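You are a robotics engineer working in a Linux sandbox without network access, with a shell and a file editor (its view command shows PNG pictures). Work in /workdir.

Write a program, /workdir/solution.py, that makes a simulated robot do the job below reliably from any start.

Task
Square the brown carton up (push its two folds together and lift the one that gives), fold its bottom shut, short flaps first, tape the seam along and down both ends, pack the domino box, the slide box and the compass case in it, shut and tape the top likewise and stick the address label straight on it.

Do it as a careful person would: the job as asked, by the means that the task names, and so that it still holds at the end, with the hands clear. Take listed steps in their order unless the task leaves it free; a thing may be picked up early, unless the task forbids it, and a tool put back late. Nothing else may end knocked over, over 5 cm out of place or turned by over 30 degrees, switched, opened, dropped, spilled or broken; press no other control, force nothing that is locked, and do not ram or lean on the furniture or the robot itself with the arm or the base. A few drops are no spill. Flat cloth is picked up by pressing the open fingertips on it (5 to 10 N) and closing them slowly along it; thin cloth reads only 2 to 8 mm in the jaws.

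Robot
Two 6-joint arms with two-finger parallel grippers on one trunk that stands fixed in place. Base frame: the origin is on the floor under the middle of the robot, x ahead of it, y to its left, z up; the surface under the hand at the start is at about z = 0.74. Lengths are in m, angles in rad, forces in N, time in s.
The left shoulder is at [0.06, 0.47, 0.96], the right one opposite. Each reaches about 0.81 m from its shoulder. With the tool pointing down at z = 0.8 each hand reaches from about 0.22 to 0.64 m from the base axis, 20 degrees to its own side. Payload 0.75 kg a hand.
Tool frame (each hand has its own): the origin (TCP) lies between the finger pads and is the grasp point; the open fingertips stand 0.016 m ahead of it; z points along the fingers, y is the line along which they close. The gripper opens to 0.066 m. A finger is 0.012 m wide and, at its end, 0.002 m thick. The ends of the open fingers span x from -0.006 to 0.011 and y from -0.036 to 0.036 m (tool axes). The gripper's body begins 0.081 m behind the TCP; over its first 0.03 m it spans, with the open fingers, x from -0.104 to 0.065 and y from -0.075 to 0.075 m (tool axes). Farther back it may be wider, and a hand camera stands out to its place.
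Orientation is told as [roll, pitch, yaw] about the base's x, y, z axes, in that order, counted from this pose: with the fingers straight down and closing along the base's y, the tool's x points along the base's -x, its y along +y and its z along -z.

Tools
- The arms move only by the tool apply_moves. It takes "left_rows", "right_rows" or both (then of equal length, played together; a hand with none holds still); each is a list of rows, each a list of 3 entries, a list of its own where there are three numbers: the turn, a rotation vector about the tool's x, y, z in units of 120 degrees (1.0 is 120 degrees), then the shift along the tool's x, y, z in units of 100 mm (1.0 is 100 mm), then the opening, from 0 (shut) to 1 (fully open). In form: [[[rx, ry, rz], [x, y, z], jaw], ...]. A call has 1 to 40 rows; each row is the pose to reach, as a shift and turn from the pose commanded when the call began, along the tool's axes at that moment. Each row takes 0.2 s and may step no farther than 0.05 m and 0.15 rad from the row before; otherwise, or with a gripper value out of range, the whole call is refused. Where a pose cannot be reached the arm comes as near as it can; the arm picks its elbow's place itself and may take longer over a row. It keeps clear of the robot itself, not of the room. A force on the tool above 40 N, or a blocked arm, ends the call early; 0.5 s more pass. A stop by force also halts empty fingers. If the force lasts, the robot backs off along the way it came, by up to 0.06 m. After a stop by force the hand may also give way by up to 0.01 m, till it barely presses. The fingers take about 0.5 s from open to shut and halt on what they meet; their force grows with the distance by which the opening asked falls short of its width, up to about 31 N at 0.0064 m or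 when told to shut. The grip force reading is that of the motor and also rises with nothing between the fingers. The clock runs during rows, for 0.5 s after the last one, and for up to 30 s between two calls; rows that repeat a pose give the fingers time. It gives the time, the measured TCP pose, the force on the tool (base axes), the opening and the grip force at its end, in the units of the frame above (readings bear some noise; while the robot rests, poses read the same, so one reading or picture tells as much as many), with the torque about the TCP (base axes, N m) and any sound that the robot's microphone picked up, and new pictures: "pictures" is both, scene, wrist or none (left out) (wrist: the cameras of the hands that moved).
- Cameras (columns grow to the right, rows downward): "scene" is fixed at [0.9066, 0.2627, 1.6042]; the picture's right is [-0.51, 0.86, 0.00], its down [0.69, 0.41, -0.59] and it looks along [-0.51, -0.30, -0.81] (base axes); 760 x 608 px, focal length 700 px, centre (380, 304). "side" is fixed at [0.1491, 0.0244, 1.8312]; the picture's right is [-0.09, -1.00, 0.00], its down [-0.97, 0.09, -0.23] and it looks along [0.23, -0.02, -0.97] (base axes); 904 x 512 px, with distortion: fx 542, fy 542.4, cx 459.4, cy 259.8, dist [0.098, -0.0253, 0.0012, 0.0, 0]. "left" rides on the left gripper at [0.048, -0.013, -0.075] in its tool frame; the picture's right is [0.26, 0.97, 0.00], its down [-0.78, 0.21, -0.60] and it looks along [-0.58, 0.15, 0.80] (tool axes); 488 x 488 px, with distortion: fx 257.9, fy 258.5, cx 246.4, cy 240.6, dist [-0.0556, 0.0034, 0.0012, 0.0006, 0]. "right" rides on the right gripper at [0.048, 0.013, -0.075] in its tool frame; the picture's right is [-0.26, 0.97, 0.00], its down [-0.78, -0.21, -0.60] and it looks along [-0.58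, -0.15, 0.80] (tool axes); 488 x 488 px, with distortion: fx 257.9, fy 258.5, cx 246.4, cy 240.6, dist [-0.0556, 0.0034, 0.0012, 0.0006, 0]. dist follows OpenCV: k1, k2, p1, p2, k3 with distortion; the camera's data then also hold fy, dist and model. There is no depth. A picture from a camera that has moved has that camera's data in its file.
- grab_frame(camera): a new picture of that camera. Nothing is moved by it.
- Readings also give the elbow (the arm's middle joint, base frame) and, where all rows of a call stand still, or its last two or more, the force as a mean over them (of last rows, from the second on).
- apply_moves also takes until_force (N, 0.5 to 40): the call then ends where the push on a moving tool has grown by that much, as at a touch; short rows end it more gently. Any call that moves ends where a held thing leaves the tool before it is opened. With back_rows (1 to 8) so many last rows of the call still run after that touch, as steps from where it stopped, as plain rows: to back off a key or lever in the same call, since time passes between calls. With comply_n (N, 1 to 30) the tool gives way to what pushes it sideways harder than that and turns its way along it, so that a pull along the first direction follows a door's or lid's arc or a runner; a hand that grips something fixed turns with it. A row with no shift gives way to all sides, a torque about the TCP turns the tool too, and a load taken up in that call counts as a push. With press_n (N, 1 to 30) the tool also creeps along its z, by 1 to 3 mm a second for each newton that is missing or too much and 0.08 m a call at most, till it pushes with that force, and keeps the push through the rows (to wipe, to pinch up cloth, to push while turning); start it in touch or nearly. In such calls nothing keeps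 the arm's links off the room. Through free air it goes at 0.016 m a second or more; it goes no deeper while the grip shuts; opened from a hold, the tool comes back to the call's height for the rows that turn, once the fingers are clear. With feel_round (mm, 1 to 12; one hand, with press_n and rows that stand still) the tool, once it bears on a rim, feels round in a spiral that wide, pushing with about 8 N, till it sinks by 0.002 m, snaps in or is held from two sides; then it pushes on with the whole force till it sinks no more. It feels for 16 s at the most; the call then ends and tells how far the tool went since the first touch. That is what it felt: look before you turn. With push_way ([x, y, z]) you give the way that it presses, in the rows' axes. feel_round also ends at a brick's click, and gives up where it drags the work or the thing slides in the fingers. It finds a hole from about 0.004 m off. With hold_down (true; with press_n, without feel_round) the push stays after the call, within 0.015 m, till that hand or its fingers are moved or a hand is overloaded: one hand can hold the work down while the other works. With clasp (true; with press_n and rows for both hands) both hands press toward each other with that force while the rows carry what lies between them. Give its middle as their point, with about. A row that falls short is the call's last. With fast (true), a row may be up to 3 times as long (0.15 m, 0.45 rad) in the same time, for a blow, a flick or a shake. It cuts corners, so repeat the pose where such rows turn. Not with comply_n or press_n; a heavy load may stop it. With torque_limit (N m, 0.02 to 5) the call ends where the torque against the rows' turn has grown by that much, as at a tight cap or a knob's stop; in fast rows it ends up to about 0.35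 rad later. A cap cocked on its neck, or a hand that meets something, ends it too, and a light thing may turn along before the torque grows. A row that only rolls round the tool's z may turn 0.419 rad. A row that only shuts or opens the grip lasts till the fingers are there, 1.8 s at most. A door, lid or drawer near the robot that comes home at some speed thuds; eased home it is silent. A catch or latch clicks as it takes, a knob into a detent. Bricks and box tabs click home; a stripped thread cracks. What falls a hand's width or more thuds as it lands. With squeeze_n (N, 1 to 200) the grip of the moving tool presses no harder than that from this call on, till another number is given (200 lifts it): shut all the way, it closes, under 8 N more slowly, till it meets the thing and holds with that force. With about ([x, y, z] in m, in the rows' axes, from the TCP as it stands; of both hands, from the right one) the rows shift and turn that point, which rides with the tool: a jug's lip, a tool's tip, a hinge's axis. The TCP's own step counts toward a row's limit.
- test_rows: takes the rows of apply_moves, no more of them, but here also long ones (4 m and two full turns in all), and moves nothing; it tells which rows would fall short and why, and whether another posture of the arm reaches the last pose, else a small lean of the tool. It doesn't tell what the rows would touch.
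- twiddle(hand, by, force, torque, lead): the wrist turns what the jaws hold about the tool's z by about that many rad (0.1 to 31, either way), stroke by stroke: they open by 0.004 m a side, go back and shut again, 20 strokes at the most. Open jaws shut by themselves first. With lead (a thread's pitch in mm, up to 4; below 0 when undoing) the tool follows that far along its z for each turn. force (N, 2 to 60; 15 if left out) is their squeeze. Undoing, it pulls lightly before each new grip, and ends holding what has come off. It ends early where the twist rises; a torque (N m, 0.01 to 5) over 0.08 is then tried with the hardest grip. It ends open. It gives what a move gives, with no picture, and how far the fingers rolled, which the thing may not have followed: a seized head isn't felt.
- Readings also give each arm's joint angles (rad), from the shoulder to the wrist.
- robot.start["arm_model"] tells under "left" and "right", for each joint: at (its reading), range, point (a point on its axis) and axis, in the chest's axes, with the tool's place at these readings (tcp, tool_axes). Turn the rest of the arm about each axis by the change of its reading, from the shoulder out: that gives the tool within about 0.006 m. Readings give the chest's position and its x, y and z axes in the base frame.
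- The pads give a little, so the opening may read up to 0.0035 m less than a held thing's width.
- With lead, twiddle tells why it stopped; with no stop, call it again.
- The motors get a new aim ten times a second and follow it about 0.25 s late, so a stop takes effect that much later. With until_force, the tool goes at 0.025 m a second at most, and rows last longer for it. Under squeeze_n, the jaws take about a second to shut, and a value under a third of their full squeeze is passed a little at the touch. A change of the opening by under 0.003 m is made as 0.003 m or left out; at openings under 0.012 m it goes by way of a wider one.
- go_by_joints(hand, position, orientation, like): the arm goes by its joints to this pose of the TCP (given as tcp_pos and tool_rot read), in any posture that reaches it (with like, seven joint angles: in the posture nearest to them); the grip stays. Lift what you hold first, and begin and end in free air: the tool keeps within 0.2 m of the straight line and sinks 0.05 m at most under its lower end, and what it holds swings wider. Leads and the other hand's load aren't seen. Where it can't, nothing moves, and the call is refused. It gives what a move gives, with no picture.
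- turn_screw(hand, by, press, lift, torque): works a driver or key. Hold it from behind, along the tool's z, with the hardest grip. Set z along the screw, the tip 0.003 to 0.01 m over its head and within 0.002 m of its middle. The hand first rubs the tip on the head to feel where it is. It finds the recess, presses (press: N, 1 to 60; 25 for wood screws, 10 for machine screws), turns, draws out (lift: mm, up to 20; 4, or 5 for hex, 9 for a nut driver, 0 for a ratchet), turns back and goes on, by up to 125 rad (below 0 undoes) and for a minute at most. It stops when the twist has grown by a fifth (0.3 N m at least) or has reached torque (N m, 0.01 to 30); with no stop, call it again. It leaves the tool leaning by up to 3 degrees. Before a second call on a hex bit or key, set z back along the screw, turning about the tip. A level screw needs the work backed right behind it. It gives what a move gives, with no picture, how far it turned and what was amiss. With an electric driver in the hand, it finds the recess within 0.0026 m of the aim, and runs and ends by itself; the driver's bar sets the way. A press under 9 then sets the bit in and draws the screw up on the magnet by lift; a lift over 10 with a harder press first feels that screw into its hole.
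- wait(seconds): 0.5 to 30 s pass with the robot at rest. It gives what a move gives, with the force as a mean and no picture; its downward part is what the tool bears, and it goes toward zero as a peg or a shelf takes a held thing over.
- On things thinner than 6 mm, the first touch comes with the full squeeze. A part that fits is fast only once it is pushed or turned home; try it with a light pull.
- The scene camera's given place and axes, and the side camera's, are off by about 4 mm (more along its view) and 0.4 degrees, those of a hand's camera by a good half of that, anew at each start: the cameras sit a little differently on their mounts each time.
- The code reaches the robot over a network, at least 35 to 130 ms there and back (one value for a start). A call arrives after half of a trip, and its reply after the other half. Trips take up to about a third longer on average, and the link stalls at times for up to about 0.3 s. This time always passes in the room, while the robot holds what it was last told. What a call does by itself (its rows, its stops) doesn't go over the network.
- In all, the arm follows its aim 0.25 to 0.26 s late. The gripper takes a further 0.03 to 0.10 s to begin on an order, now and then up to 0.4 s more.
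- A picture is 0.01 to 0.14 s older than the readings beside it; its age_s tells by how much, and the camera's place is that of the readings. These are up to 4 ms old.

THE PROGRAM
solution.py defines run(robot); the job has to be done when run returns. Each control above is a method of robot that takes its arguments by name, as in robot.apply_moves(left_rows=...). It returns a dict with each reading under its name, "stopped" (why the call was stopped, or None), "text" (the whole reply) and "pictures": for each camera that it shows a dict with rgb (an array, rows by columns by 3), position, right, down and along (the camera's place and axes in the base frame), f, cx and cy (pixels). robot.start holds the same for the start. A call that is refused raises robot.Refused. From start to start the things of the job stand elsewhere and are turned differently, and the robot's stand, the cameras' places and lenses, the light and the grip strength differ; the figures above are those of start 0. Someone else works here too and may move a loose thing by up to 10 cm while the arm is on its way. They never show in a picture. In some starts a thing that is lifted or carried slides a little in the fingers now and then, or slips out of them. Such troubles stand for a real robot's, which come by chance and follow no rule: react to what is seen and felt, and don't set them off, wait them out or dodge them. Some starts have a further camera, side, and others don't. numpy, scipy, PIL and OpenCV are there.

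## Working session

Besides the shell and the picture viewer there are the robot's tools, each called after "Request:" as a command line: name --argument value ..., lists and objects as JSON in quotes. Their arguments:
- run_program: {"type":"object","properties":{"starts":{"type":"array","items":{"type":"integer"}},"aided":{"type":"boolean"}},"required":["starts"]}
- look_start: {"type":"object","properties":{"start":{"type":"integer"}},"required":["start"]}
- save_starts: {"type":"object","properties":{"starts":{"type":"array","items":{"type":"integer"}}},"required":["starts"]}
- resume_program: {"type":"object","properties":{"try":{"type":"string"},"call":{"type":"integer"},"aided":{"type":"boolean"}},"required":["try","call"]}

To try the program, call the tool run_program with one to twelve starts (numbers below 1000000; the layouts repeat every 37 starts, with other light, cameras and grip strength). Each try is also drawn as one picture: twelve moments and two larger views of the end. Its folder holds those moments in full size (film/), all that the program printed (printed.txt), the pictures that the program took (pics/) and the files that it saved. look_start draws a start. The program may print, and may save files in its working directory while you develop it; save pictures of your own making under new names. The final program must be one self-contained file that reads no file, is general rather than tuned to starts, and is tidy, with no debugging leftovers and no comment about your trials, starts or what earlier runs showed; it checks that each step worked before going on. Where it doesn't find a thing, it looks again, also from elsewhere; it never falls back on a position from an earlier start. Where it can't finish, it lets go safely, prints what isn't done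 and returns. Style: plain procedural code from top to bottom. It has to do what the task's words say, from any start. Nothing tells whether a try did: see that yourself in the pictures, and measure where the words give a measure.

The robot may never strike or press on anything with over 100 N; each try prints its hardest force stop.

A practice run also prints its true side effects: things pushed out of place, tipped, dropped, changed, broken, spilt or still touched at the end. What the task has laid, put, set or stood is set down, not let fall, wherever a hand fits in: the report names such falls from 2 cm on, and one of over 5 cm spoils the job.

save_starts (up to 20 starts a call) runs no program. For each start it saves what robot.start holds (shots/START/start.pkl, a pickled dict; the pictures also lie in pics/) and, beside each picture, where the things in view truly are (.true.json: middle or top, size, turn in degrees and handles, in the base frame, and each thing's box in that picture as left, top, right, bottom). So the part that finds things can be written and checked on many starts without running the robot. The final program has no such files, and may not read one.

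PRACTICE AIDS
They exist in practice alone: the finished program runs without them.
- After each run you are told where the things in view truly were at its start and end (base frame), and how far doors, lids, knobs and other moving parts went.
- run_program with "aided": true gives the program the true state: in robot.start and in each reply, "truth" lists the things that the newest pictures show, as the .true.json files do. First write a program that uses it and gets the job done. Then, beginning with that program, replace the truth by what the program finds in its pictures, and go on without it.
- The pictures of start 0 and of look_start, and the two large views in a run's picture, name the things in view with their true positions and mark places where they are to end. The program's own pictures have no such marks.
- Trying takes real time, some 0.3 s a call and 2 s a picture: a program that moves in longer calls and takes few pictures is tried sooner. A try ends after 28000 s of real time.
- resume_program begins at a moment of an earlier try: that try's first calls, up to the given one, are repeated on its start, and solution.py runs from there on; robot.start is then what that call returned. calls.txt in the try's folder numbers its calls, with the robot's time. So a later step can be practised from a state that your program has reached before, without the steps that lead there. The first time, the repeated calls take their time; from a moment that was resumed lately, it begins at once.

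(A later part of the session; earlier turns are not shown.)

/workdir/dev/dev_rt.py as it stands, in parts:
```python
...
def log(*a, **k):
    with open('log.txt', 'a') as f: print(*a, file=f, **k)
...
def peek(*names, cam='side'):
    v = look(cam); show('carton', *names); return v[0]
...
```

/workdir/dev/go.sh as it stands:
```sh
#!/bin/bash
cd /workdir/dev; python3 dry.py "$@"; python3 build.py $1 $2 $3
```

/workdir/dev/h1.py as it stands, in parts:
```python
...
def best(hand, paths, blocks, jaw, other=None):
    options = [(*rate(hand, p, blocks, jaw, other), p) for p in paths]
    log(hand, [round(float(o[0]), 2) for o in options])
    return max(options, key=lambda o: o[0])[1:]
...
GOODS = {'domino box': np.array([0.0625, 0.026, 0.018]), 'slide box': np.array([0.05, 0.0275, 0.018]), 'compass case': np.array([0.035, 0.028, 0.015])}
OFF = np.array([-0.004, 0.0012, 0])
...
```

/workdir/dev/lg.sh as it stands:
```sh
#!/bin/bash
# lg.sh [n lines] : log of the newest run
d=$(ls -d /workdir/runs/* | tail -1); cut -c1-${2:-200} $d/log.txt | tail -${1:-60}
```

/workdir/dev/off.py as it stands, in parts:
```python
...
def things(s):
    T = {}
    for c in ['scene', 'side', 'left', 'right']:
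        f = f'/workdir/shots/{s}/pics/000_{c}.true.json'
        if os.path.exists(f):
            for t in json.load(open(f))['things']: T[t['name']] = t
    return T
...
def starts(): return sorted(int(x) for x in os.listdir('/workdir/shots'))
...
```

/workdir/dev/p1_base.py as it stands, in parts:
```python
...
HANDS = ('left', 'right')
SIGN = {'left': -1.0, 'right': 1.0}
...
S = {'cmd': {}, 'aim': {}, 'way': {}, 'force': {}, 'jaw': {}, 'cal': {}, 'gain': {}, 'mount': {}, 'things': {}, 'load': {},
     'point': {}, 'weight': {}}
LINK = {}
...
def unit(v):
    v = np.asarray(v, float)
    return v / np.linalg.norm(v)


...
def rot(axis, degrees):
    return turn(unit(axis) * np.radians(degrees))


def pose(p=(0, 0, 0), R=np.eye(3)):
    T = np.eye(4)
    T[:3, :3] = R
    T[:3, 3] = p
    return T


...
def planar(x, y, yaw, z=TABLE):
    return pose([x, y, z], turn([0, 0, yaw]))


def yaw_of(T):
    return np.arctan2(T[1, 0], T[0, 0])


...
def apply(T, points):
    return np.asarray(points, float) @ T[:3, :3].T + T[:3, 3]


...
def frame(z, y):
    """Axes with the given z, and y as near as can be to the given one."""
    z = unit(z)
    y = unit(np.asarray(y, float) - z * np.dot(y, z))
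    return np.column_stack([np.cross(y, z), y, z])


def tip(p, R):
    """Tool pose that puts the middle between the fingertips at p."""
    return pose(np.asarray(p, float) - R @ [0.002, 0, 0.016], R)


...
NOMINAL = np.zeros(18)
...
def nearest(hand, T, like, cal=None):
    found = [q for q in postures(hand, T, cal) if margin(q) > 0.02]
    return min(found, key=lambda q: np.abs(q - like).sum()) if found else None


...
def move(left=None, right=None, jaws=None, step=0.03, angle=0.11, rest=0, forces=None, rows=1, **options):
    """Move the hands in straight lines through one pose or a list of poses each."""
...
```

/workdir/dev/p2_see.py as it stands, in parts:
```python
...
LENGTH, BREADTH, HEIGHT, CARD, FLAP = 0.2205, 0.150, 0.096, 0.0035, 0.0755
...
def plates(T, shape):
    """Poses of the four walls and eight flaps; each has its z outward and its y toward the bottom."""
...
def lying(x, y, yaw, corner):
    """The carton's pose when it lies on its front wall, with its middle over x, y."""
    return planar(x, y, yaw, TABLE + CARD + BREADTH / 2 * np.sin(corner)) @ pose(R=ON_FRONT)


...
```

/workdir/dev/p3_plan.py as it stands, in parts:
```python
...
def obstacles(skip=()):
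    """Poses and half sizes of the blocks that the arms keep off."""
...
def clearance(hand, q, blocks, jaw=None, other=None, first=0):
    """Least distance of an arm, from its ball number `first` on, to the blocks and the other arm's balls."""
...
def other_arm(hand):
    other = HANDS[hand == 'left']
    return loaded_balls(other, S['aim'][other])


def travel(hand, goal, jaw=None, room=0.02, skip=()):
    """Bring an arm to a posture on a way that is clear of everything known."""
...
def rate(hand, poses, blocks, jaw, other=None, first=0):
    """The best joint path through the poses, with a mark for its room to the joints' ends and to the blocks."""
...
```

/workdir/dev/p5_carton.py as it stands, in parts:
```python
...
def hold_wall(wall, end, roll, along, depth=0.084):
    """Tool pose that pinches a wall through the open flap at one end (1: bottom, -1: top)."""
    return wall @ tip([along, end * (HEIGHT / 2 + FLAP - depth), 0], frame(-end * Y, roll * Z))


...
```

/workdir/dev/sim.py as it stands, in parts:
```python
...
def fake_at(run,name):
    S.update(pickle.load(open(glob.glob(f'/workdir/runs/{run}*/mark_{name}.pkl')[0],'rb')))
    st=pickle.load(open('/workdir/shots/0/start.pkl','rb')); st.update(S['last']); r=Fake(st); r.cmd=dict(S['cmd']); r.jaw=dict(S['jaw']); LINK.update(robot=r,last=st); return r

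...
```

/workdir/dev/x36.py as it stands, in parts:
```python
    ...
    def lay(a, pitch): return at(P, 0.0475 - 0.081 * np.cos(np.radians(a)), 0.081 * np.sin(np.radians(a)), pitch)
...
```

View /workdir/tmp/v.jpg

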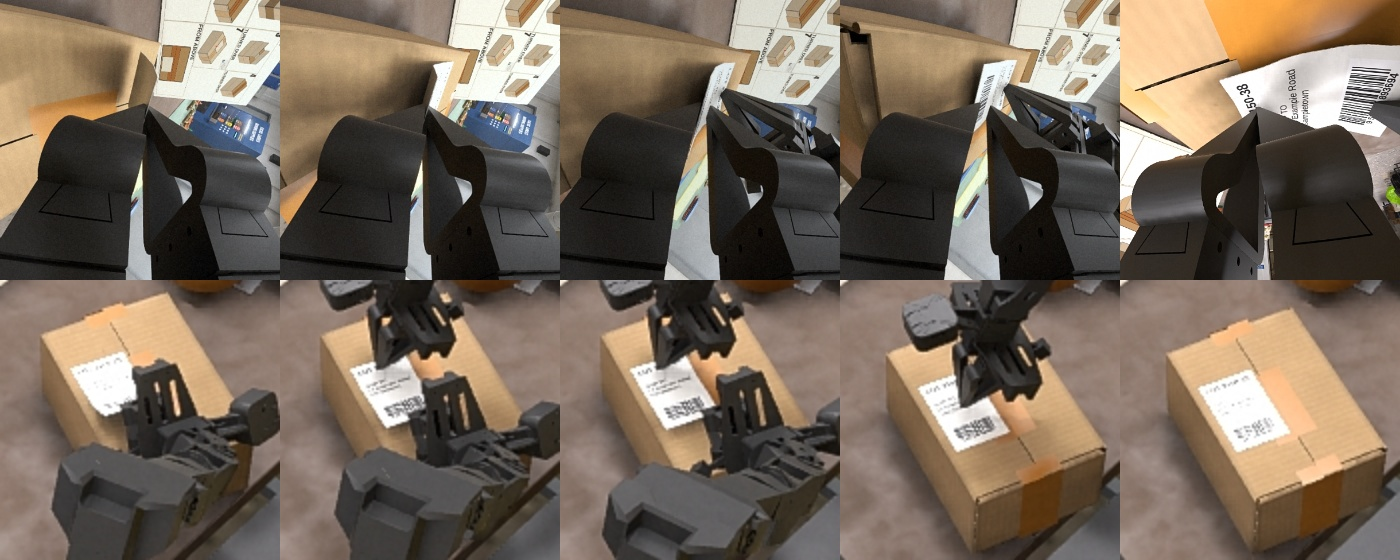

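```bash
cd /workdir/dev && cat > /tmp/lay.py <<'E'
exec(open('/workdir/dev/sim.py').read()); exec(open('/workdir/dev/h1.py').read())
def layout(s):
    T={}
    for k in starts():
        if k%37==s:
            for n,t in things(k).items(): T.setdefault(n,t)
    return T
def flat_of(T):
    if 'brown carton' in T: c=T['brown carton']; a=np.radians(c['yaw']); p=np.array(c['centre'][:2])
    else:
        c=T['brown carton front top flap']; a=np.arctan2(c['axis'][1],c['axis'][0]); p=np.array(c['pivot'][:2])-0.048*np.array([-np.sin(a),np.cos(a)])
    return np.r_[p+0.075*np.array([np.cos(a),np.sin(a)]),a]
def P_(t): return planar(*t['centre'][:2],np.radians(t['yaw']),t['centre'][2])
def gun_blocks(G):
    return ([G@pose([0.036,0.0085,0],rot(Z,a)) for a in (0,45,90,135)]+[G@pose([-0.085,-0.017,-0.005]),G@pose([0.115,-0.035,0])],[np.array([0.054,0.0224,0.029])]*4+[np.array([0.07,0.012,0.024]),np.array([0.04,0.028,0.029])])
def setup(s):
    T=layout(s); S['things']={'board':([pose([0.74, 0, 0.84], rot(Y, 30))], [np.array([0.07, 0.4, 0.2])])}
    for n in list(GOODS)+['label feeder','address label']:
        if n in T: S['things'][n]=([P_(T[n])],[np.array(T[n]['size'])/2])
    if 'blue tape gun' in T: S['things']['gun']=gun_blocks(P_(T['blue tape gun']))
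    return T
E
cat > /tmp/a.py <<'E'
exec(open('/tmp/lay.py').read())
r=fake_at('055','flipped'); S['cal']={h:NOMINAL for h in HANDS}
half=(LENGTH+BREADTH)/2
for s in range(37):
    T=setup(s); f=flat_of(T); F=planar(*f); u=F[:3,0]
    def P(side,x,z,deg,y,w):
        R=frame(-Z*np.cos(np.radians(deg))-side*u*np.sin(np.radians(deg)),-u)
        return pose(apply(F,[x,w,z])-R@[0.002,-y,0.016],R)
    out=[]
    for h,a,jaw in (('left',(-1,-half-0.006,0.003,24,0.002),0),('right',(1,half+0.006,0.007,9,0.033),1)):
        res=[]
        for w in (0,-0.03,0.03):
            q=nearest(h,P(*a,w),np.array([0.7,0.3,1.4,0,1.4,0.7]))
            res.append((-1,'X') if q is None else min((clearance(h,q,(np.array(b[0]),np.array(b[1])),jaw),n[:3]) for n,b in S['things'].items()))
        out.append('%4d %4d %s'%(1000*res[0][0],1000*max(res)[0],max(res)[1]))
    c=apply(F,[0.025,0,0]); sh=np.r_[np.radians(76),np.zeros(8)]; C=lying(c[0]+0.018*u[0],c[1]+0.018*u[1],f[2],sh[0]); W=plates(C,sh)[2]
    m=[max(rate(h,[hold_wall(W,1,roll,al,d) for d in (-0.015,0.04,0.084)],obstacles(),0.5)[0] for roll in (1,-1) for al in (0,-0.05,0.05)) for h in HANDS]
    print('%2d'%s,np.round(f[:2],2),'%4d'%np.degrees(f[2]),'|',out[0],'|',out[1],'| pinch %.2f %.2f'%tuple(m),'gun' in S['things'],'label feeder' in T)
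E
python3 /tmp/a.py
```

```text
 0 [ 0.44 -0.04] -105 |  -19   -9 lab |   38   62 gun | pinch 0.18 0.18 True True
 1 [0.5  0.14]  -90 |   -9   -6 dom | -1000   13 gun | pinch 0.43 0.20 True True
 2 [0.36 0.08]  -88 |  -14  -14 sli |   40   59 gun | pinch -0.42 -0.42 True True
 3 [0.41 0.  ] -119 |  -19  -19 lab |   66   82 gun | pinch -0.16 -0.44 True True
 4 [ 0.4  -0.04] -118 |  -14   -4 lab |   51   72 gun | pinch -0.43 -0.43 True True
 5 [0.36 0.05]  -98 |    8   34 sli |   91  108 gun | pinch -0.43 -0.42 True True
 6 [0.38 0.06]  -89 |   27   27 sli |   -3   13 gun | pinch -0.42 -0.42 True True
 7 [ 0.45 -0.01]  -90 |   -8   20 sli |    1   13 gun | pinch 0.28 0.30 True True
 8 [0.47 0.01]  -91 |   12   12 dom |    6   27 gun | pinch 0.34 0.44 True True
 9 [ 0.45 -0.01]  -90 |   -8   20 lab |    1   13 gun | pinch 0.28 0.30 True True
10 [0.38 0.04]  -82 |   52   61 dom |    0   18 gun | pinch -0.43 -0.42 True False
11 [0.39 0.04]  -98 |   29   33 sli |  175  201 boa | pinch -0.43 -0.42 False True
12 [0.45 0.04]  -90 |   -8   -8 add |   99  125 boa | pinch 0.29 0.30 False True
13 [0.4  0.11]  -92 |   19   34 sli |   55   55 gun | pinch -0.42 -0.43 True True
14 [0.43 0.09]  -97 |  -14    0 sli |   33   59 gun | pinch -0.09 -0.25 True True
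15 [0.41 0.05]  -72 |   44   58 dom |   89  114 boa | pinch -0.37 0.33 False True
16 [ 0.4  -0.06]  -90 |   -9   20 add |    1   13 gun | pinch -0.45 -0.42 True True
17 [ 0.38 -0.01]  -74 |    1    9 sli |    1    9 gun | pinch -inf -0.40 True True
18 [0.38 0.  ]  -82 |   19   34 sli |   48   48 gun | pinch -0.44 -0.42 True False
19 [0.45 0.04]  -90 |   -8   20 lab |    1   13 gun | pinch 0.29 0.30 True True
20 [0.42 0.12]  -80 |  -11   -9 sli |  -19  -10 gun | pinch 0.13 0.15 True True
21 [ 0.45 -0.05]  -95 |  -19  -15 add |   -1   20 gun | pinch 0.22 0.37 True True
22 [0.45 0.09]  -90 |   -8   -8 add |    1   13 gun | pinch 0.29 0.29 True True
23 [0.45 0.03]  -99 |    0   14 dom |  122  145 com | pinch 0.32 0.14 False True
24 [ 0.48 -0.05] -106 |   10   10 sli |   24   53 gun | pinch 0.34 0.42 True True
25 [0.5  0.09]  -90 |   -8   13 sli |    1   13 gun | pinch 0.43 0.35 True True
26 [0.44 0.08] -114 |   14   38 boa |   41   58 gun | pinch 0.37 -inf True True
27 [0.45 0.04]  -90 |   -8   17 sli |    1   13 gun | pinch 0.29 0.30 True True
28 [0.42 0.06]  -78 |  -14  -13 sli |   -9   -6 gun | pinch -0.05 0.20 True True
29 [0.44 0.07] -101 |    8   12 sli |  135  160 boa | pinch 0.16 -0.06 False True
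30 [0.48 0.04]  -97 |  -19  -17 lab |   -2   14 gun | pinch 0.43 0.42 True True
31 [0.45 0.04]  -90 |   -8   20 lab |    1   13 gun | pinch 0.29 0.30 True True
32 [0.45 0.04]  -90 |   -8    3 sli |    1   13 gun | pinch 0.29 0.30 True True
33 [0.41 0.01] -127 |  -10  -10 lab |   70   88 gun | pinch 0.08 -inf True True
34 [ 0.45 -0.01]  -90 |   -9   20 add |    1   13 gun | pinch 0.28 0.30 True True
35 [0.48 0.04]  -83 |    6   19 add |  -25  -12 gun | pinch 0.33 0.44 True True
36 [0.45 0.04]  -90 |   -8   20 lab |    1   13 gun | pinch 0.29 0.30 True True
```

```bash
cd /workdir/dev && cat > x37.py <<'E'
def experiment(robot):
    LINK['quiet'] = True; S['things'].pop('unknown', None)
    F = planar(*S['flat']); peek()
    def on(F, h, z, lean): return F @ tip([SIGN[h] * 0.12, 0, z], frame(rot(Y, SIGN[h] * lean) @ -Z, S['r'] * Y))
    for lean, goal in ((0, planar(-0.02, -0.04, 0.0, 0)), (12, planar(0.02, 0.04, 0.0, 0)), (0, planar(-0.01, -0.03, 0.15, 0))):
        G = F @ goal
        P = {}
        for h in HANDS:
            opts = []
            for r in (1, -1):
                S['r'] = r; opts.append([on(F, h, 0.05, lean), on(F, h, 0.007, lean), on(G, h, 0.007, lean), on(G, h, 0.05, lean)])
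            q, P[h] = best(h, opts, obstacles(['table']), 1, other_arm(h))
            travel(h, q[0], 1)
        move(*(P[h][1] for h in HANDS), step=0.01); move(forces={h: -6 * Z for h in HANDS}, rows=4); peek()
        LINK['quiet'] = False
        d = {h: 2.5 * unit(P[h][2][:3, 3] - P[h][1][:3, 3]) - 6 * Z for h in HANDS}
        move(forces=d, rows=3)
        move(*(P[h][2] for h in HANDS), step=0.006); peek(); log('want', apply(G, [-0.075, 0, 0]) - OFF, np.degrees(yaw_of(G)))
        LINK['quiet'] = True
        move(*(P[h][3] for h in HANDS), forces={h: 0 * Z for h in HANDS}, step=0.01); peek()
        t = LINK.get('truth', {}).get('brown carton')
        F = G if t is None else planar(*(t['centre'] + OFF)[:2], np.radians(t['yaw'])) @ pose([0.075, 0, 0])
E
./go.sh x37.py 009 cal v | grep -v '^#'
```

```text
left [0.41, 0.39]
right [0.43, 0.01]
want [0.4102 0.0873 0.74  ] -90.19284480506575
left [0.48, 0.42]
right [0.48, 0.41]
want [0.4501 0.0671 0.74  ] -90.19284480506575
left [0.42, 0.37]
right [0.47, -0.02]
want [0.4089 0.0764 0.74  ] -81.5984778781034
dry ok, t=34
resume 009_start9 call 54
```

```bash
cd /workdir/dev; ls; wc -l p*.py h1.py dev_rt.py; cat x37*.py
```

```text
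build.py
calib.py
calib2.py
calres.pkl
dev_rt.py
dry.py
e1.py
e2.py
e3.py
e4.py
e5.py
go.sh
h1.py
lg.sh
lib0.py
mont.py
off.py
p1_base.py
p2_see.py
p3_plan.py
p4_start.py
p5_carton.py
pm.sh
servo.py
sim.py
t1.py
t10.py
t11.py
t2.py
t3.py
t4.py
t5.py
t6.py
t7.py
t8.py
t9.py
vis.py
x1.py
x10.py
x11.py
x12.py
x13.py
x14.py
x15.py
x16.py
x17.py
x18.py
x19.py
x2.py
x20.py
x21.py
x22.py
x23.py
x24.py
x25.py
x26.py
x27.py
x28.py
x29.py
x3.py
x30.py
x31.py
x32.py
x33.py
x34.py
x35.py
x36.py
x37.py
x4.py
x5.py
x6.py
x7.py
x8.py
x9.py
  316 p1_base.py
  376 p2_see.py
  145 p3_plan.py
   53 p4_start.py
  125 p5_carton.py
  319 h1.py
   59 dev_rt.py
 1393 total
def experiment(robot):
    LINK['quiet'] = True; S['things'].pop('unknown', None)
    F = planar(*S['flat']); peek()
    def on(F, h, z, lean): return F @ tip([SIGN[h] * 0.12, 0, z], frame(rot(Y, SIGN[h] * lean) @ -Z, S['r'] * Y))
    for lean, goal in ((0, planar(-0.02, -0.04, 0.0, 0)), (12, planar(0.02, 0.04, 0.0, 0)), (0, planar(-0.01, -0.03, 0.15, 0))):
        G = F @ goal
        P = {}
        for h in HANDS:
            opts = []
            for r in (1, -1):
                S['r'] = r; opts.append([on(F, h, 0.05, lean), on(F, h, 0.007, lean), on(G, h, 0.007, lean), on(G, h, 0.05, lean)])
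            q, P[h] = best(h, opts, obstacles(['table']), 1, other_arm(h))
            travel(h, q[0], 1)
        move(*(P[h][1] for h in HANDS), step=0.01); move(forces={h: -6 * Z for h in HANDS}, rows=4); peek()
        LINK['quiet'] = False
        d = {h: 2.5 * unit(P[h][2][:3, 3] - P[h][1][:3, 3]) - 6 * Z for h in HANDS}
        move(forces=d, rows=3)
        move(*(P[h][2] for h in HANDS), step=0.006); peek(); log('want', apply(G, [-0.075, 0, 0]) - OFF, np.degrees(yaw_of(G)))
        LINK['quiet'] = True
        move(*(P[h][3] for h in HANDS), forces={h: 0 * Z for h in HANDS}, step=0.01); peek()
        t = LINK.get('truth', {}).get('brown carton')
        F = G if t is None else planar(*(t['centre'] + OFF)[:2], np.radians(t['yaw'])) @ pose([0.075, 0, 0])
```

Request:
resume_program --try "009_start9" --call 54 --aided true

```text
start 9: the program ran to its end; ended at 131 s after 31 calls; force stops 0; side effects: none; picture: runs/062_start9/film.png
truly, at the start (base frame, m): brown carton middle [0.45, 0.067, 0.742], turned -90.0 degrees; domino box middle [0.402, 0.382, 0.758], turned 126.0 degrees; brown carton inside top [0.408, 0.067, 0.818], turned -90.0 degrees; slide box middle [0.284, 0.271, 0.758], turned -89.0 degrees; compass case middle [0.492, -0.448, 0.755], turned -164.0 degrees; address label middle [0.526, 0.308, 0.815], turned -90.0 degrees; brown carton back bottom flap middle [0.364, -0.082, 0.751], turned to 0.0 degrees (shut 90.0, open 0.0); label feeder middle [0.561, 0.307, 0.777], turned -90.0 degrees; brown carton back wall middle [0.45, -0.082, 0.751], turned to 178.0 degrees (shut 90.0, open 0.0); brown carton front bottom flap middle [0.364, 0.067, 0.742], turned to 0.0 degrees (shut 90.0, open 0.0); brown carton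 back top flap middle [0.536, -0.082, 0.751], turned to 0.0 degrees (shut 90.0, open 0.0); brown carton left bottom flap middle [0.368, 0.103, 0.748], turned to 0.0 degrees (shut 90.0, open 0.0); blue tape gun middle [0.454, -0.304, 0.769], turned 10.0 degrees; brown carton left wall middle [0.45, 0.103, 0.748], turned to 2.0 degrees (shut 90.0, open 0.0); brown carton front top flap middle [0.536, 0.067, 0.742], turned to 0.0 degrees (shut 90.0, open 0.0); brown carton left top flap middle [0.532, 0.103, 0.748], turned to 0.0 degrees (shut 90.0, open 0.0)
truly, at the end (base frame, m): brown carton middle [0.415, 0.079, 0.742], turned -81.0 degrees; domino box middle [0.402, 0.382, 0.758], turned 126.0 degrees; brown carton inside top [0.373, 0.073, 0.818], turned -81.0 degrees; slide box middle [0.284, 0.271, 0.758], turned -89.0 degrees; compass case middle [0.492, -0.448, 0.755], turned -164.0 degrees; address label middle [0.526, 0.308, 0.815], turned -90.0 degrees; brown carton left wall middle [0.409, 0.114, 0.748], turned to 2.0 degrees (shut 90.0, open 0.0); brown carton back wall middle [0.439, -0.069, 0.751], turned to 178.0 degrees (shut 90.0, open 0.0); brown carton left bottom flap middle [0.328, 0.101, 0.748], turned to 0.0 degrees (shut 90.0, open 0.0); brown carton left top flap middle [0.491, 0.127, 0.748], turned to 0.0 degrees (shut 90.0, open 0.0); brown carton back bottom flap middle [0.353, -0.082, 0.751], turned to 0.0 degrees (shut 90.0, open 0.0); brown carton front bottom flap middle [0.33, 0.066, 0.742], turned to 0.1 degrees (shut 90.0, open 0.0); brown carton back top flap middle [0.524, -0.055, 0.751], turned to 0.0 degrees (shut 90.0, open 0.0); brown carton front top flap middle [0.5, 0.093, 0.742], turned to 0.0 degrees (shut 90.0, open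 0.0); blue tape gun middle [0.454, -0.304, 0.769], turned 10.0 degrees; label feeder middle [0.561, 0.307, 0.777], turned -90.0 degrees
truly, parts that move: brown carton back bottom flap turns from 90 (shut) to 0 (open) degrees: 0 at the start, 0 to 0 on the way, 0 at the end; brown carton back wall turns from 90 (shut) to 0 (open) degrees: 178 at the start, 178 to 178 on the way, 178 at the end; brown carton front bottom flap turns from 90 (shut) to 0 (open) degrees: 0 at the start, 0 to 0.1 on the way, 0.1 at the end; brown carton back top flap turns from 90 (shut) to 0 (open) degrees: 0 at the start, 0 to 0 on the way, 0 at the end; brown carton left bottom flap turns from 90 (shut) to 0 (open) degrees: 0 at the start, 0 to 0 on the way, 0 at the end; brown carton left wall turns from 90 (shut) to 0 (open) degrees: 2 at the start, 2 to 2 on the way, 2 at the end; brown carton front top flap turns from 90 (shut) to 0 (open) degrees: 0 at the start, 0 to 0 on the way, 0 at the end; brown carton left top flap turns from 90 (shut) to 0 (open) degrees: 0 at the start, 0 to 0 on the way, 0 at the end
```

```bash
cd /workdir/dev; ./lg.sh 80 220
```

```text
     C [0.45, 0.067, 0.742] yaw -90.0 tilt 0 corner ? ? bottom ?,?,?,? top ?,?,?,?
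left [0.41, 0.39]
right [0.43, 0.01]
     C [0.45, 0.068, 0.742] yaw -90.0 tilt 0 corner 2 ? bottom 0,?,0,0 top -0,?,0,0
#61 t=106 | l [0.444 0.111 0.766] e[-2 0 3] r[ 0.1 0.2 -0.5] F[-1 2 15] w65.9 | r [ 0.445 -0.128 0.768] e[0 1 5] r[ 0.2 0. -0. ] F[-2 -5 19] w65.9
#62 t=109 | l [0.408 0.13 0.766] e[ 2 -1 3] r[-0.2 -0.3 0.6] F[ 6 -5 6] w65.5 | r [ 0.41 -0.11 0.768] e[ 5 -2 5] r[ 0.6 -0.3 -0.4] F[6 0 7] w65.5
     C [0.415, 0.086, 0.742] yaw -90.0 tilt 0 corner 2 ? bottom 0,?,0,0 top 0,?,0,0
want [0.4102 0.0873 0.74  ] -90.19284480506575
     C [0.414, 0.087, 0.742] yaw -90.0 tilt 0 corner 2 ? bottom 0,?,0,0 top 0,?,0,0
left [0.48, 0.42]
right [0.48, 0.41]
     C [0.414, 0.087, 0.742] yaw -90.0 tilt 0 corner 2 ? bottom 0,?,0,0 top 0,?,0,0
#71 t=117 | l [0.411 0.136 0.767] e[1 1 4] r[-0. 0.1 0. ] F[-6 5 12] w65.9 | r [ 0.411 -0.112 0.767] e[1 0 5] r[0.3 0.1 0.1] F[-6 -4 18] w65.9
#72 t=119 | l [0.452 0.119 0.767] e[2 4 3] r[ 0. -0.1 -0.1] F[-8 9 16] w65.9 | r [ 0.45 -0.13 0.767] e[0 2 5] r[ 0.3 0.1 -0.5] F[-8 -3 15] w65.9
     C [0.455, 0.07, 0.742] yaw -91.0 tilt 0 corner 2 ? bottom 0,?,0,0 top 0,?,0,0
want [0.454 0.067 0.74 ] -90.0
     C [0.455, 0.069, 0.742] yaw -91.0 tilt 0 corner 2 ? bottom 0,?,0,0 top 0,?,0,0
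left [0.41, 0.36]
right [0.46, -0.03]
     C [0.456, 0.069, 0.742] yaw -91.0 tilt 0 corner 2 ? bottom 0,?,0,0 top 0,?,0,0
#81 t=127 | l [0.452 0.114 0.766] e[0 1 3] r[-0.1 0.2 0. ] F[ 1 1 14] w65.5 | r [ 0.447 -0.126 0.768] e[-1 1 5] r[ 0.3 -0. 0.5] F[-1 -5 16] w65.7
#82 t=129 | l [0.407 0.123 0.766] e[2 0 3] r[-0.4 -0.3 0.4] F[ 6 -3 6] w65.5 | r [ 0.44 -0.115 0.768] e[4 0 5] r[ 0.7 -0.6 -0.3] F[ 7 1 12] w65.5
     C [0.418, 0.079, 0.742] yaw -81.0 tilt 0 corner 2 ? bottom 0,?,0,0 top 0,?,0,0
want [0.414  0.0789 0.74  ] -82.40563307303765
     C [0.415, 0.079, 0.742] yaw -81.0 tilt 0 corner 2 ? bottom 0,?,0,0 top 0,?,0,0
```

```bash
cd /workdir/dev; cat p1_base.py
```

```text
"""Set up, pack, tape and label the brown carton."""
import cv2
import numpy as np
from scipy.ndimage import map_coordinates
from scipy.sparse.csgraph import dijkstra
from scipy.spatial.distance import cdist
from scipy.spatial.transform import Rotation

TABLE = 0.74
X, Y, Z = np.eye(3)
DOWN = np.diag([-1.0, 1.0, -1.0])
HANDS = ('left', 'right')
SIGN = {'left': -1.0, 'right': 1.0}

# What the program knows: commands, calibration and where things are.
S = {'cmd': {}, 'aim': {}, 'way': {}, 'force': {}, 'jaw': {}, 'cal': {}, 'gain': {}, 'mount': {}, 'things': {}, 'load': {},
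     'point': {}, 'weight': {}}
LINK = {}


class Failed(Exception):
    """A step that can't be finished."""


# ---------------------------------------------------------------- geometry

def unit(v):
    v = np.asarray(v, float)
    return v / np.linalg.norm(v)


def turn(vector):
    return cv2.Rodrigues(np.asarray(vector, float))[0]


def rot(axis, degrees):
    return turn(unit(axis) * np.radians(degrees))


def pose(p=(0, 0, 0), R=np.eye(3)):
    T = np.eye(4)
    T[:3, :3] = R
    T[:3, 3] = p
    return T


def small(x):
    """Pose from a shift and a rotation vector."""
    return pose(x[:3], turn(x[3:6]))


def planar(x, y, yaw, z=TABLE):
    return pose([x, y, z], turn([0, 0, yaw]))


def yaw_of(T):
    return np.arctan2(T[1, 0], T[0, 0])


def wrap(angle):
    return (angle + np.pi) % (2 * np.pi) - np.pi


def inv(T):
    return pose(-T[:3, :3].T @ T[:3, 3], T[:3, :3].T)


def apply(T, points):
    return np.asarray(points, float) @ T[:3, :3].T + T[:3, 3]


def shifted(T, d):
    return pose(T[:3, 3] + d, T[:3, :3])


def frame(z, y):
    """Axes with the given z, and y as near as can be to the given one."""
    z = unit(z)
    y = unit(np.asarray(y, float) - z * np.dot(y, z))
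    return np.column_stack([np.cross(y, z), y, z])


def tip(p, R):
    """Tool pose that puts the middle between the fingertips at p."""
    return pose(np.asarray(p, float) - R @ [0.002, 0, 0.016], R)


def lattice(xs, ys, z, count=24):
    return np.stack(np.meshgrid(np.linspace(*xs, count), np.linspace(*ys, count), [z]), -1).reshape(-1, 3)


def rotvec(R):
    return Rotation.from_matrix(R).as_rotvec()


def between(A, B, t):
    R = A[:3, :3] @ turn(t * rotvec(A[:3, :3].T @ B[:3, :3]))
    return pose(A[:3, 3] + t * (B[:3, 3] - A[:3, 3]), R)


def gap(A, B):
    cos = (np.trace(A[:3, :3].T @ B[:3, :3]) - 1) / 2
    return np.linalg.norm(A[:3, 3] - B[:3, 3]), np.arccos(np.clip(cos, -1, 1))


# -------------------------------------------------------------- kinematics

LIMITS = np.array([[-3.054, 3.054], [-1.815, 1.222], [0.035, 3.107],
                   [-3.054, 3.054], [-1.833, 2.199], [-3.054, 3.054]])
LINKS = np.array([[0, 0, 0], [0, 0, 0], [0.0595, 0, 0.3], [0, 0, 0.2], [0, 0, 0.1], [0, 0, 0.1997]])
STIFFNESS = np.array([70, 270, 240, 80, 120, 6.0])
FRICTION = np.array([0.0016, 0.0130, 0.0068, 0.002, 0.002, 0.002])
# An arm's calibration: joint offsets (6), base pose (6), camera mount (6).
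ARM_PRIOR = np.r_[np.radians([1, 1, 1, 3, 3, 3]), [0.007] * 3, np.radians([0.8, 0.8, 0.01]),
                  [0.002] * 3, np.radians([0.25] * 3)]
NOMINAL = np.zeros(18)


def shoulder(hand, cal):
    return shifted(small(cal[6:12]), [0.06, -0.47 * SIGN[hand], 0.96])


def chain(hand, q, cal=None):
    """Frames of the six links; the last is the tool's."""
    cal = S['cal'][hand] if cal is None else cal
    T, frames = shoulder(hand, cal), []
    for j, angle in enumerate(q + cal[:6]):
        T = T @ pose(LINKS[j], turn(angle * (Y if j in (1, 2, 4) else SIGN[hand] * Z)))
        frames.append(T)
    return frames


def fk(hand, q, cal=None):
    return chain(hand, q, cal)[-1]


def postures(hand, T, cal=None):
    """Joint readings for a tool pose: none, or one for each way the wrist can bend."""
    cal = S['cal'][hand] if cal is None else cal
    s, T = SIGN[hand], inv(shoulder(hand, cal)) @ T
    w = T[:3, 3] - LINKS[5, 2] * T[:3, 2]
    upper, lower, crank = np.hypot(0.3, 0.0595), 0.3, np.arctan2(0.0595, 0.3)
    cos = (w @ w - upper ** 2 - lower ** 2) / (2 * upper * lower)
    if abs(cos) > 1:
        return []
    waist, bend = np.arctan2(w[1], w[0]), np.arccos(cos)
    lift = np.arctan2(np.hypot(w[0], w[1]), w[2]) - np.arctan2(lower * np.sin(bend), upper + lower * cos) - crank
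    M = (turn(waist * Z) @ turn((lift + bend + crank) * Y)).T @ T[:3, :3]
    pitch = np.arccos(np.clip(M[2, 2], -1, 1))
    return [wrap(np.array([s * waist, lift, bend + crank, s * np.arctan2(k * M[1, 2], k * M[0, 2]), k * pitch,
                           s * np.arctan2(k * M[2, 1], -k * M[2, 0])]) - cal[:6]) for k in (1, -1)]


def margin(q):
    """How far the joints are from their ends and from a stretched elbow."""
    return min(np.min(q - LIMITS[:, 0]), np.min(LIMITS[:, 1] - q), q[2] - 0.36)


def nearest(hand, T, like, cal=None):
    found = [q for q in postures(hand, T, cal) if margin(q) > 0.02]
    return min(found, key=lambda q: np.abs(q - like).sum()) if found else None


def sag(hand, q):
    """How far gravity pulls the joints from their command."""
    F = chain(hand, q, NOMINAL)
    masses = [(1, 0.8, apply(F[1], [0.04, 0, 0.2])), (2, 0.32, apply(F[2], [0, 0, 0.1])),
              (2, 0.41, apply(F[3], [0, 0, 0.05])), (2, 0.7, apply(F[4], [0, 0, 0.1]))]
    out = np.zeros(6)
    for j in (1, 2):
        out[j] = 0.0026 * sum(F[j][:3, 1] @ np.cross(c - F[j][:3, 3], -9.81 * m * Z) for k, m, c in masses if k >= j)
    return out


def lead(hand, q, force):
    """How far the command has to lie ahead of the joints to bear the load and to push with this force."""
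    F = chain(hand, q)
    middle, weight = S['weight'].get(hand, (np.zeros(3), 0))
    points = apply(F[5], [S['point'].get(hand, [0, 0, 0.016]), middle])
    axes = [T[:3, 1] if j in (1, 2, 4) else SIGN[hand] * T[:3, 2] for j, T in enumerate(F)]
    return np.array([axis @ np.cross(points - T[:3, 3], [force, weight * Z]).sum(0) for axis, T in zip(axes, F)]) / STIFFNESS


def read_pose(hand, reply):
    return pose(reply[hand + '_tcp_pos'], Rotation.from_euler('xyz', reply[hand + '_tool_rot']).as_matrix() @ DOWN)


def joints(hand):
    """The joint readings, refined by the finer reading of the tool's place."""
    q = np.delete(LINK['last'][hand + '_joint angles'], 2)
    fine = min(postures(hand, read_pose(hand, LINK['last']), NOMINAL) or [q], key=lambda p: np.abs(p - q).sum())
    return fine if np.abs(fine - q).max() < 0.01 else q


def tool(hand):
    """Where the tool truly is."""
    return fk(hand, joints(hand))


def aimed(hand):
    """Where the tool was last sent."""
    return fk(hand, S['aim'][hand])


def width(hand):
    return LINK['last'][hand + '_width']


# ------------------------------------------------------------------ motion

def call(name, **args):
    reply = getattr(LINK['robot'], name)(**args)
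    if name != 'grab_frame':
        LINK['last'] = reply
    after_call(name, reply)  # DEV
    return reply


def resync(hand, q=None):
    """Give the arm a command that is known exactly: this posture, or to stay where it is."""
    q = joints(hand) if q is None else q
    T = fk(hand, q - sag(hand, q), NOMINAL)
    call('go_by_joints', hand=hand, position=T[:3, 3].tolist(), like=np.insert(q, 2, 0).tolist(),
         orientation=Rotation.from_matrix(T[:3, :3] @ DOWN).as_euler('xyz').tolist())
    S['cmd'][hand], S['aim'][hand], S['way'][hand], S['force'][hand] = T, q, np.zeros(6), np.zeros(3)


def follow(hand, poses, start=None):
    """Joint path through the poses, or None if the arm can't follow them."""
    q, path = S['aim'][hand] if start is None else start, []
    for T in poses:
        new = nearest(hand, T, q)
        if new is None or np.abs(new - q).max() > 0.9:
            return None
        q = new
        path.append(q)
    return path


def subdivide(ways, step, angle, rows=1):
    """Cut the hands' way points into common small steps."""
    out = {hand: [] for hand in ways}
    for k in range(max(len(way) for way in ways.values()) - 1):
        legs = {hand: (way[min(k, len(way) - 1)], way[min(k + 1, len(way) - 1)]) for hand, way in ways.items()}
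        sizes = [gap(*leg) for leg in legs.values()]
        n = int(max(rows, *(np.ceil(max(d / step, a / angle) - 1e-6) for d, a in sizes)))
        for hand, leg in legs.items():
            out[hand] += [between(*leg, (i + 1) / n) for i in range(n)]
    return out


def play(paths, jaws=None, rest=0, forces=None, **options):
    """Run joint paths, one row for each point, making up for sag and friction and adding the forces to push with."""
    S['jaw'].update(jaws or {})
    poses = {}
    for hand, path in paths.items():
        poses[hand], q, way = [S['cmd'][hand]], S['aim'][hand], S['way'][hand]
        before = S['force'][hand]
        S['force'][hand] = np.asarray((forces or {}).get(hand, before), float)
        ahead = q + lead(hand, q, before)
        for k, q in enumerate(path):
            behind, ahead = ahead, q + lead(hand, q, before + (S['force'][hand] - before) * (k + 1) / len(path))
            way = np.clip(way + (ahead - behind) / 0.002, -1, 1)
            poses[hand].append(fk(hand, ahead - sag(hand, q) + way * FRICTION, NOMINAL))
        poses[hand] += poses[hand][-1:] * rest
        S['aim'][hand], S['way'][hand] = q, way
    poses = subdivide(poses, 0.048, 0.145)
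    for i in range(0, len(next(iter(poses.values()))), 40):
        args = dict(options)
        for hand in paths:
            steps = [inv(S['cmd'][hand]) @ T for T in poses[hand][i:i + 40]]
            args[hand + '_rows'] = [[(rotvec(D[:3, :3]) / np.radians(120)).tolist(), (10 * D[:3, 3]).tolist(), S['jaw'][hand]]
                                    for D in steps]
            S['cmd'][hand] = poses[hand][i:i + 40][-1]
        reply = call('apply_moves', **args)
        if reply['stopped'] or 'out of reach' in reply['text']:
            for hand in paths:
                resync(hand)
            return False
    return True


def move(left=None, right=None, jaws=None, step=0.03, angle=0.11, rest=0, forces=None, rows=1, **options):
    """Move the hands in straight lines through one pose or a list of poses each."""
    goals = {'left': left, 'right': right}
    ways = {}
    for hand in HANDS:
        if goals[hand] is not None or hand in (jaws or {}) or hand in (forces or {}):
            goal = aimed(hand) if goals[hand] is None else goals[hand]
            ways[hand] = [aimed(hand)] + (goal if isinstance(goal, list) else [goal])
    paths = {hand: follow(hand, poses) for hand, poses in subdivide(ways, step, angle, rows).items()}
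    for hand, path in paths.items():
        if path is None:
            raise Failed('the %s arm does not reach' % hand)
    return play(paths, jaws, rest, forces, **options)


def swing(goals, jaws=None, speed=1.0):
    """Move by joints, through one posture or a list of postures for each hand."""
    ways = {hand: [S['aim'][hand]] + (goal if isinstance(goal, list) else [goal]) for hand, goal in goals.items()}
    paths = {hand: [] for hand in goals}
    for k in range(max(len(way) for way in ways.values()) - 1):
        legs = {hand: (way[min(k, len(way) - 1)], way[min(k + 1, len(way) - 1)]) for hand, way in ways.items()}
        n = 1
        for hand, (a, b) in legs.items():
            poses = [fk(hand, a + t * (b - a)) for t in np.linspace(0, 1, 9)]
            d, r = 8 * np.max([gap(A, B) for A, B in zip(poses, poses[1:])], 0)
            n = max(n, int(np.ceil(max(d / 0.033, r / 0.115, np.abs(b - a).max() / 0.2) / speed)))
        for hand, (a, b) in legs.items():
            paths[hand] += [a + (i + 1) / n * (b - a) for i in range(n)]
    return play(paths, jaws)


def grip(rest=3, **jaws):
    return move(jaws=jaws, rest=rest)
```

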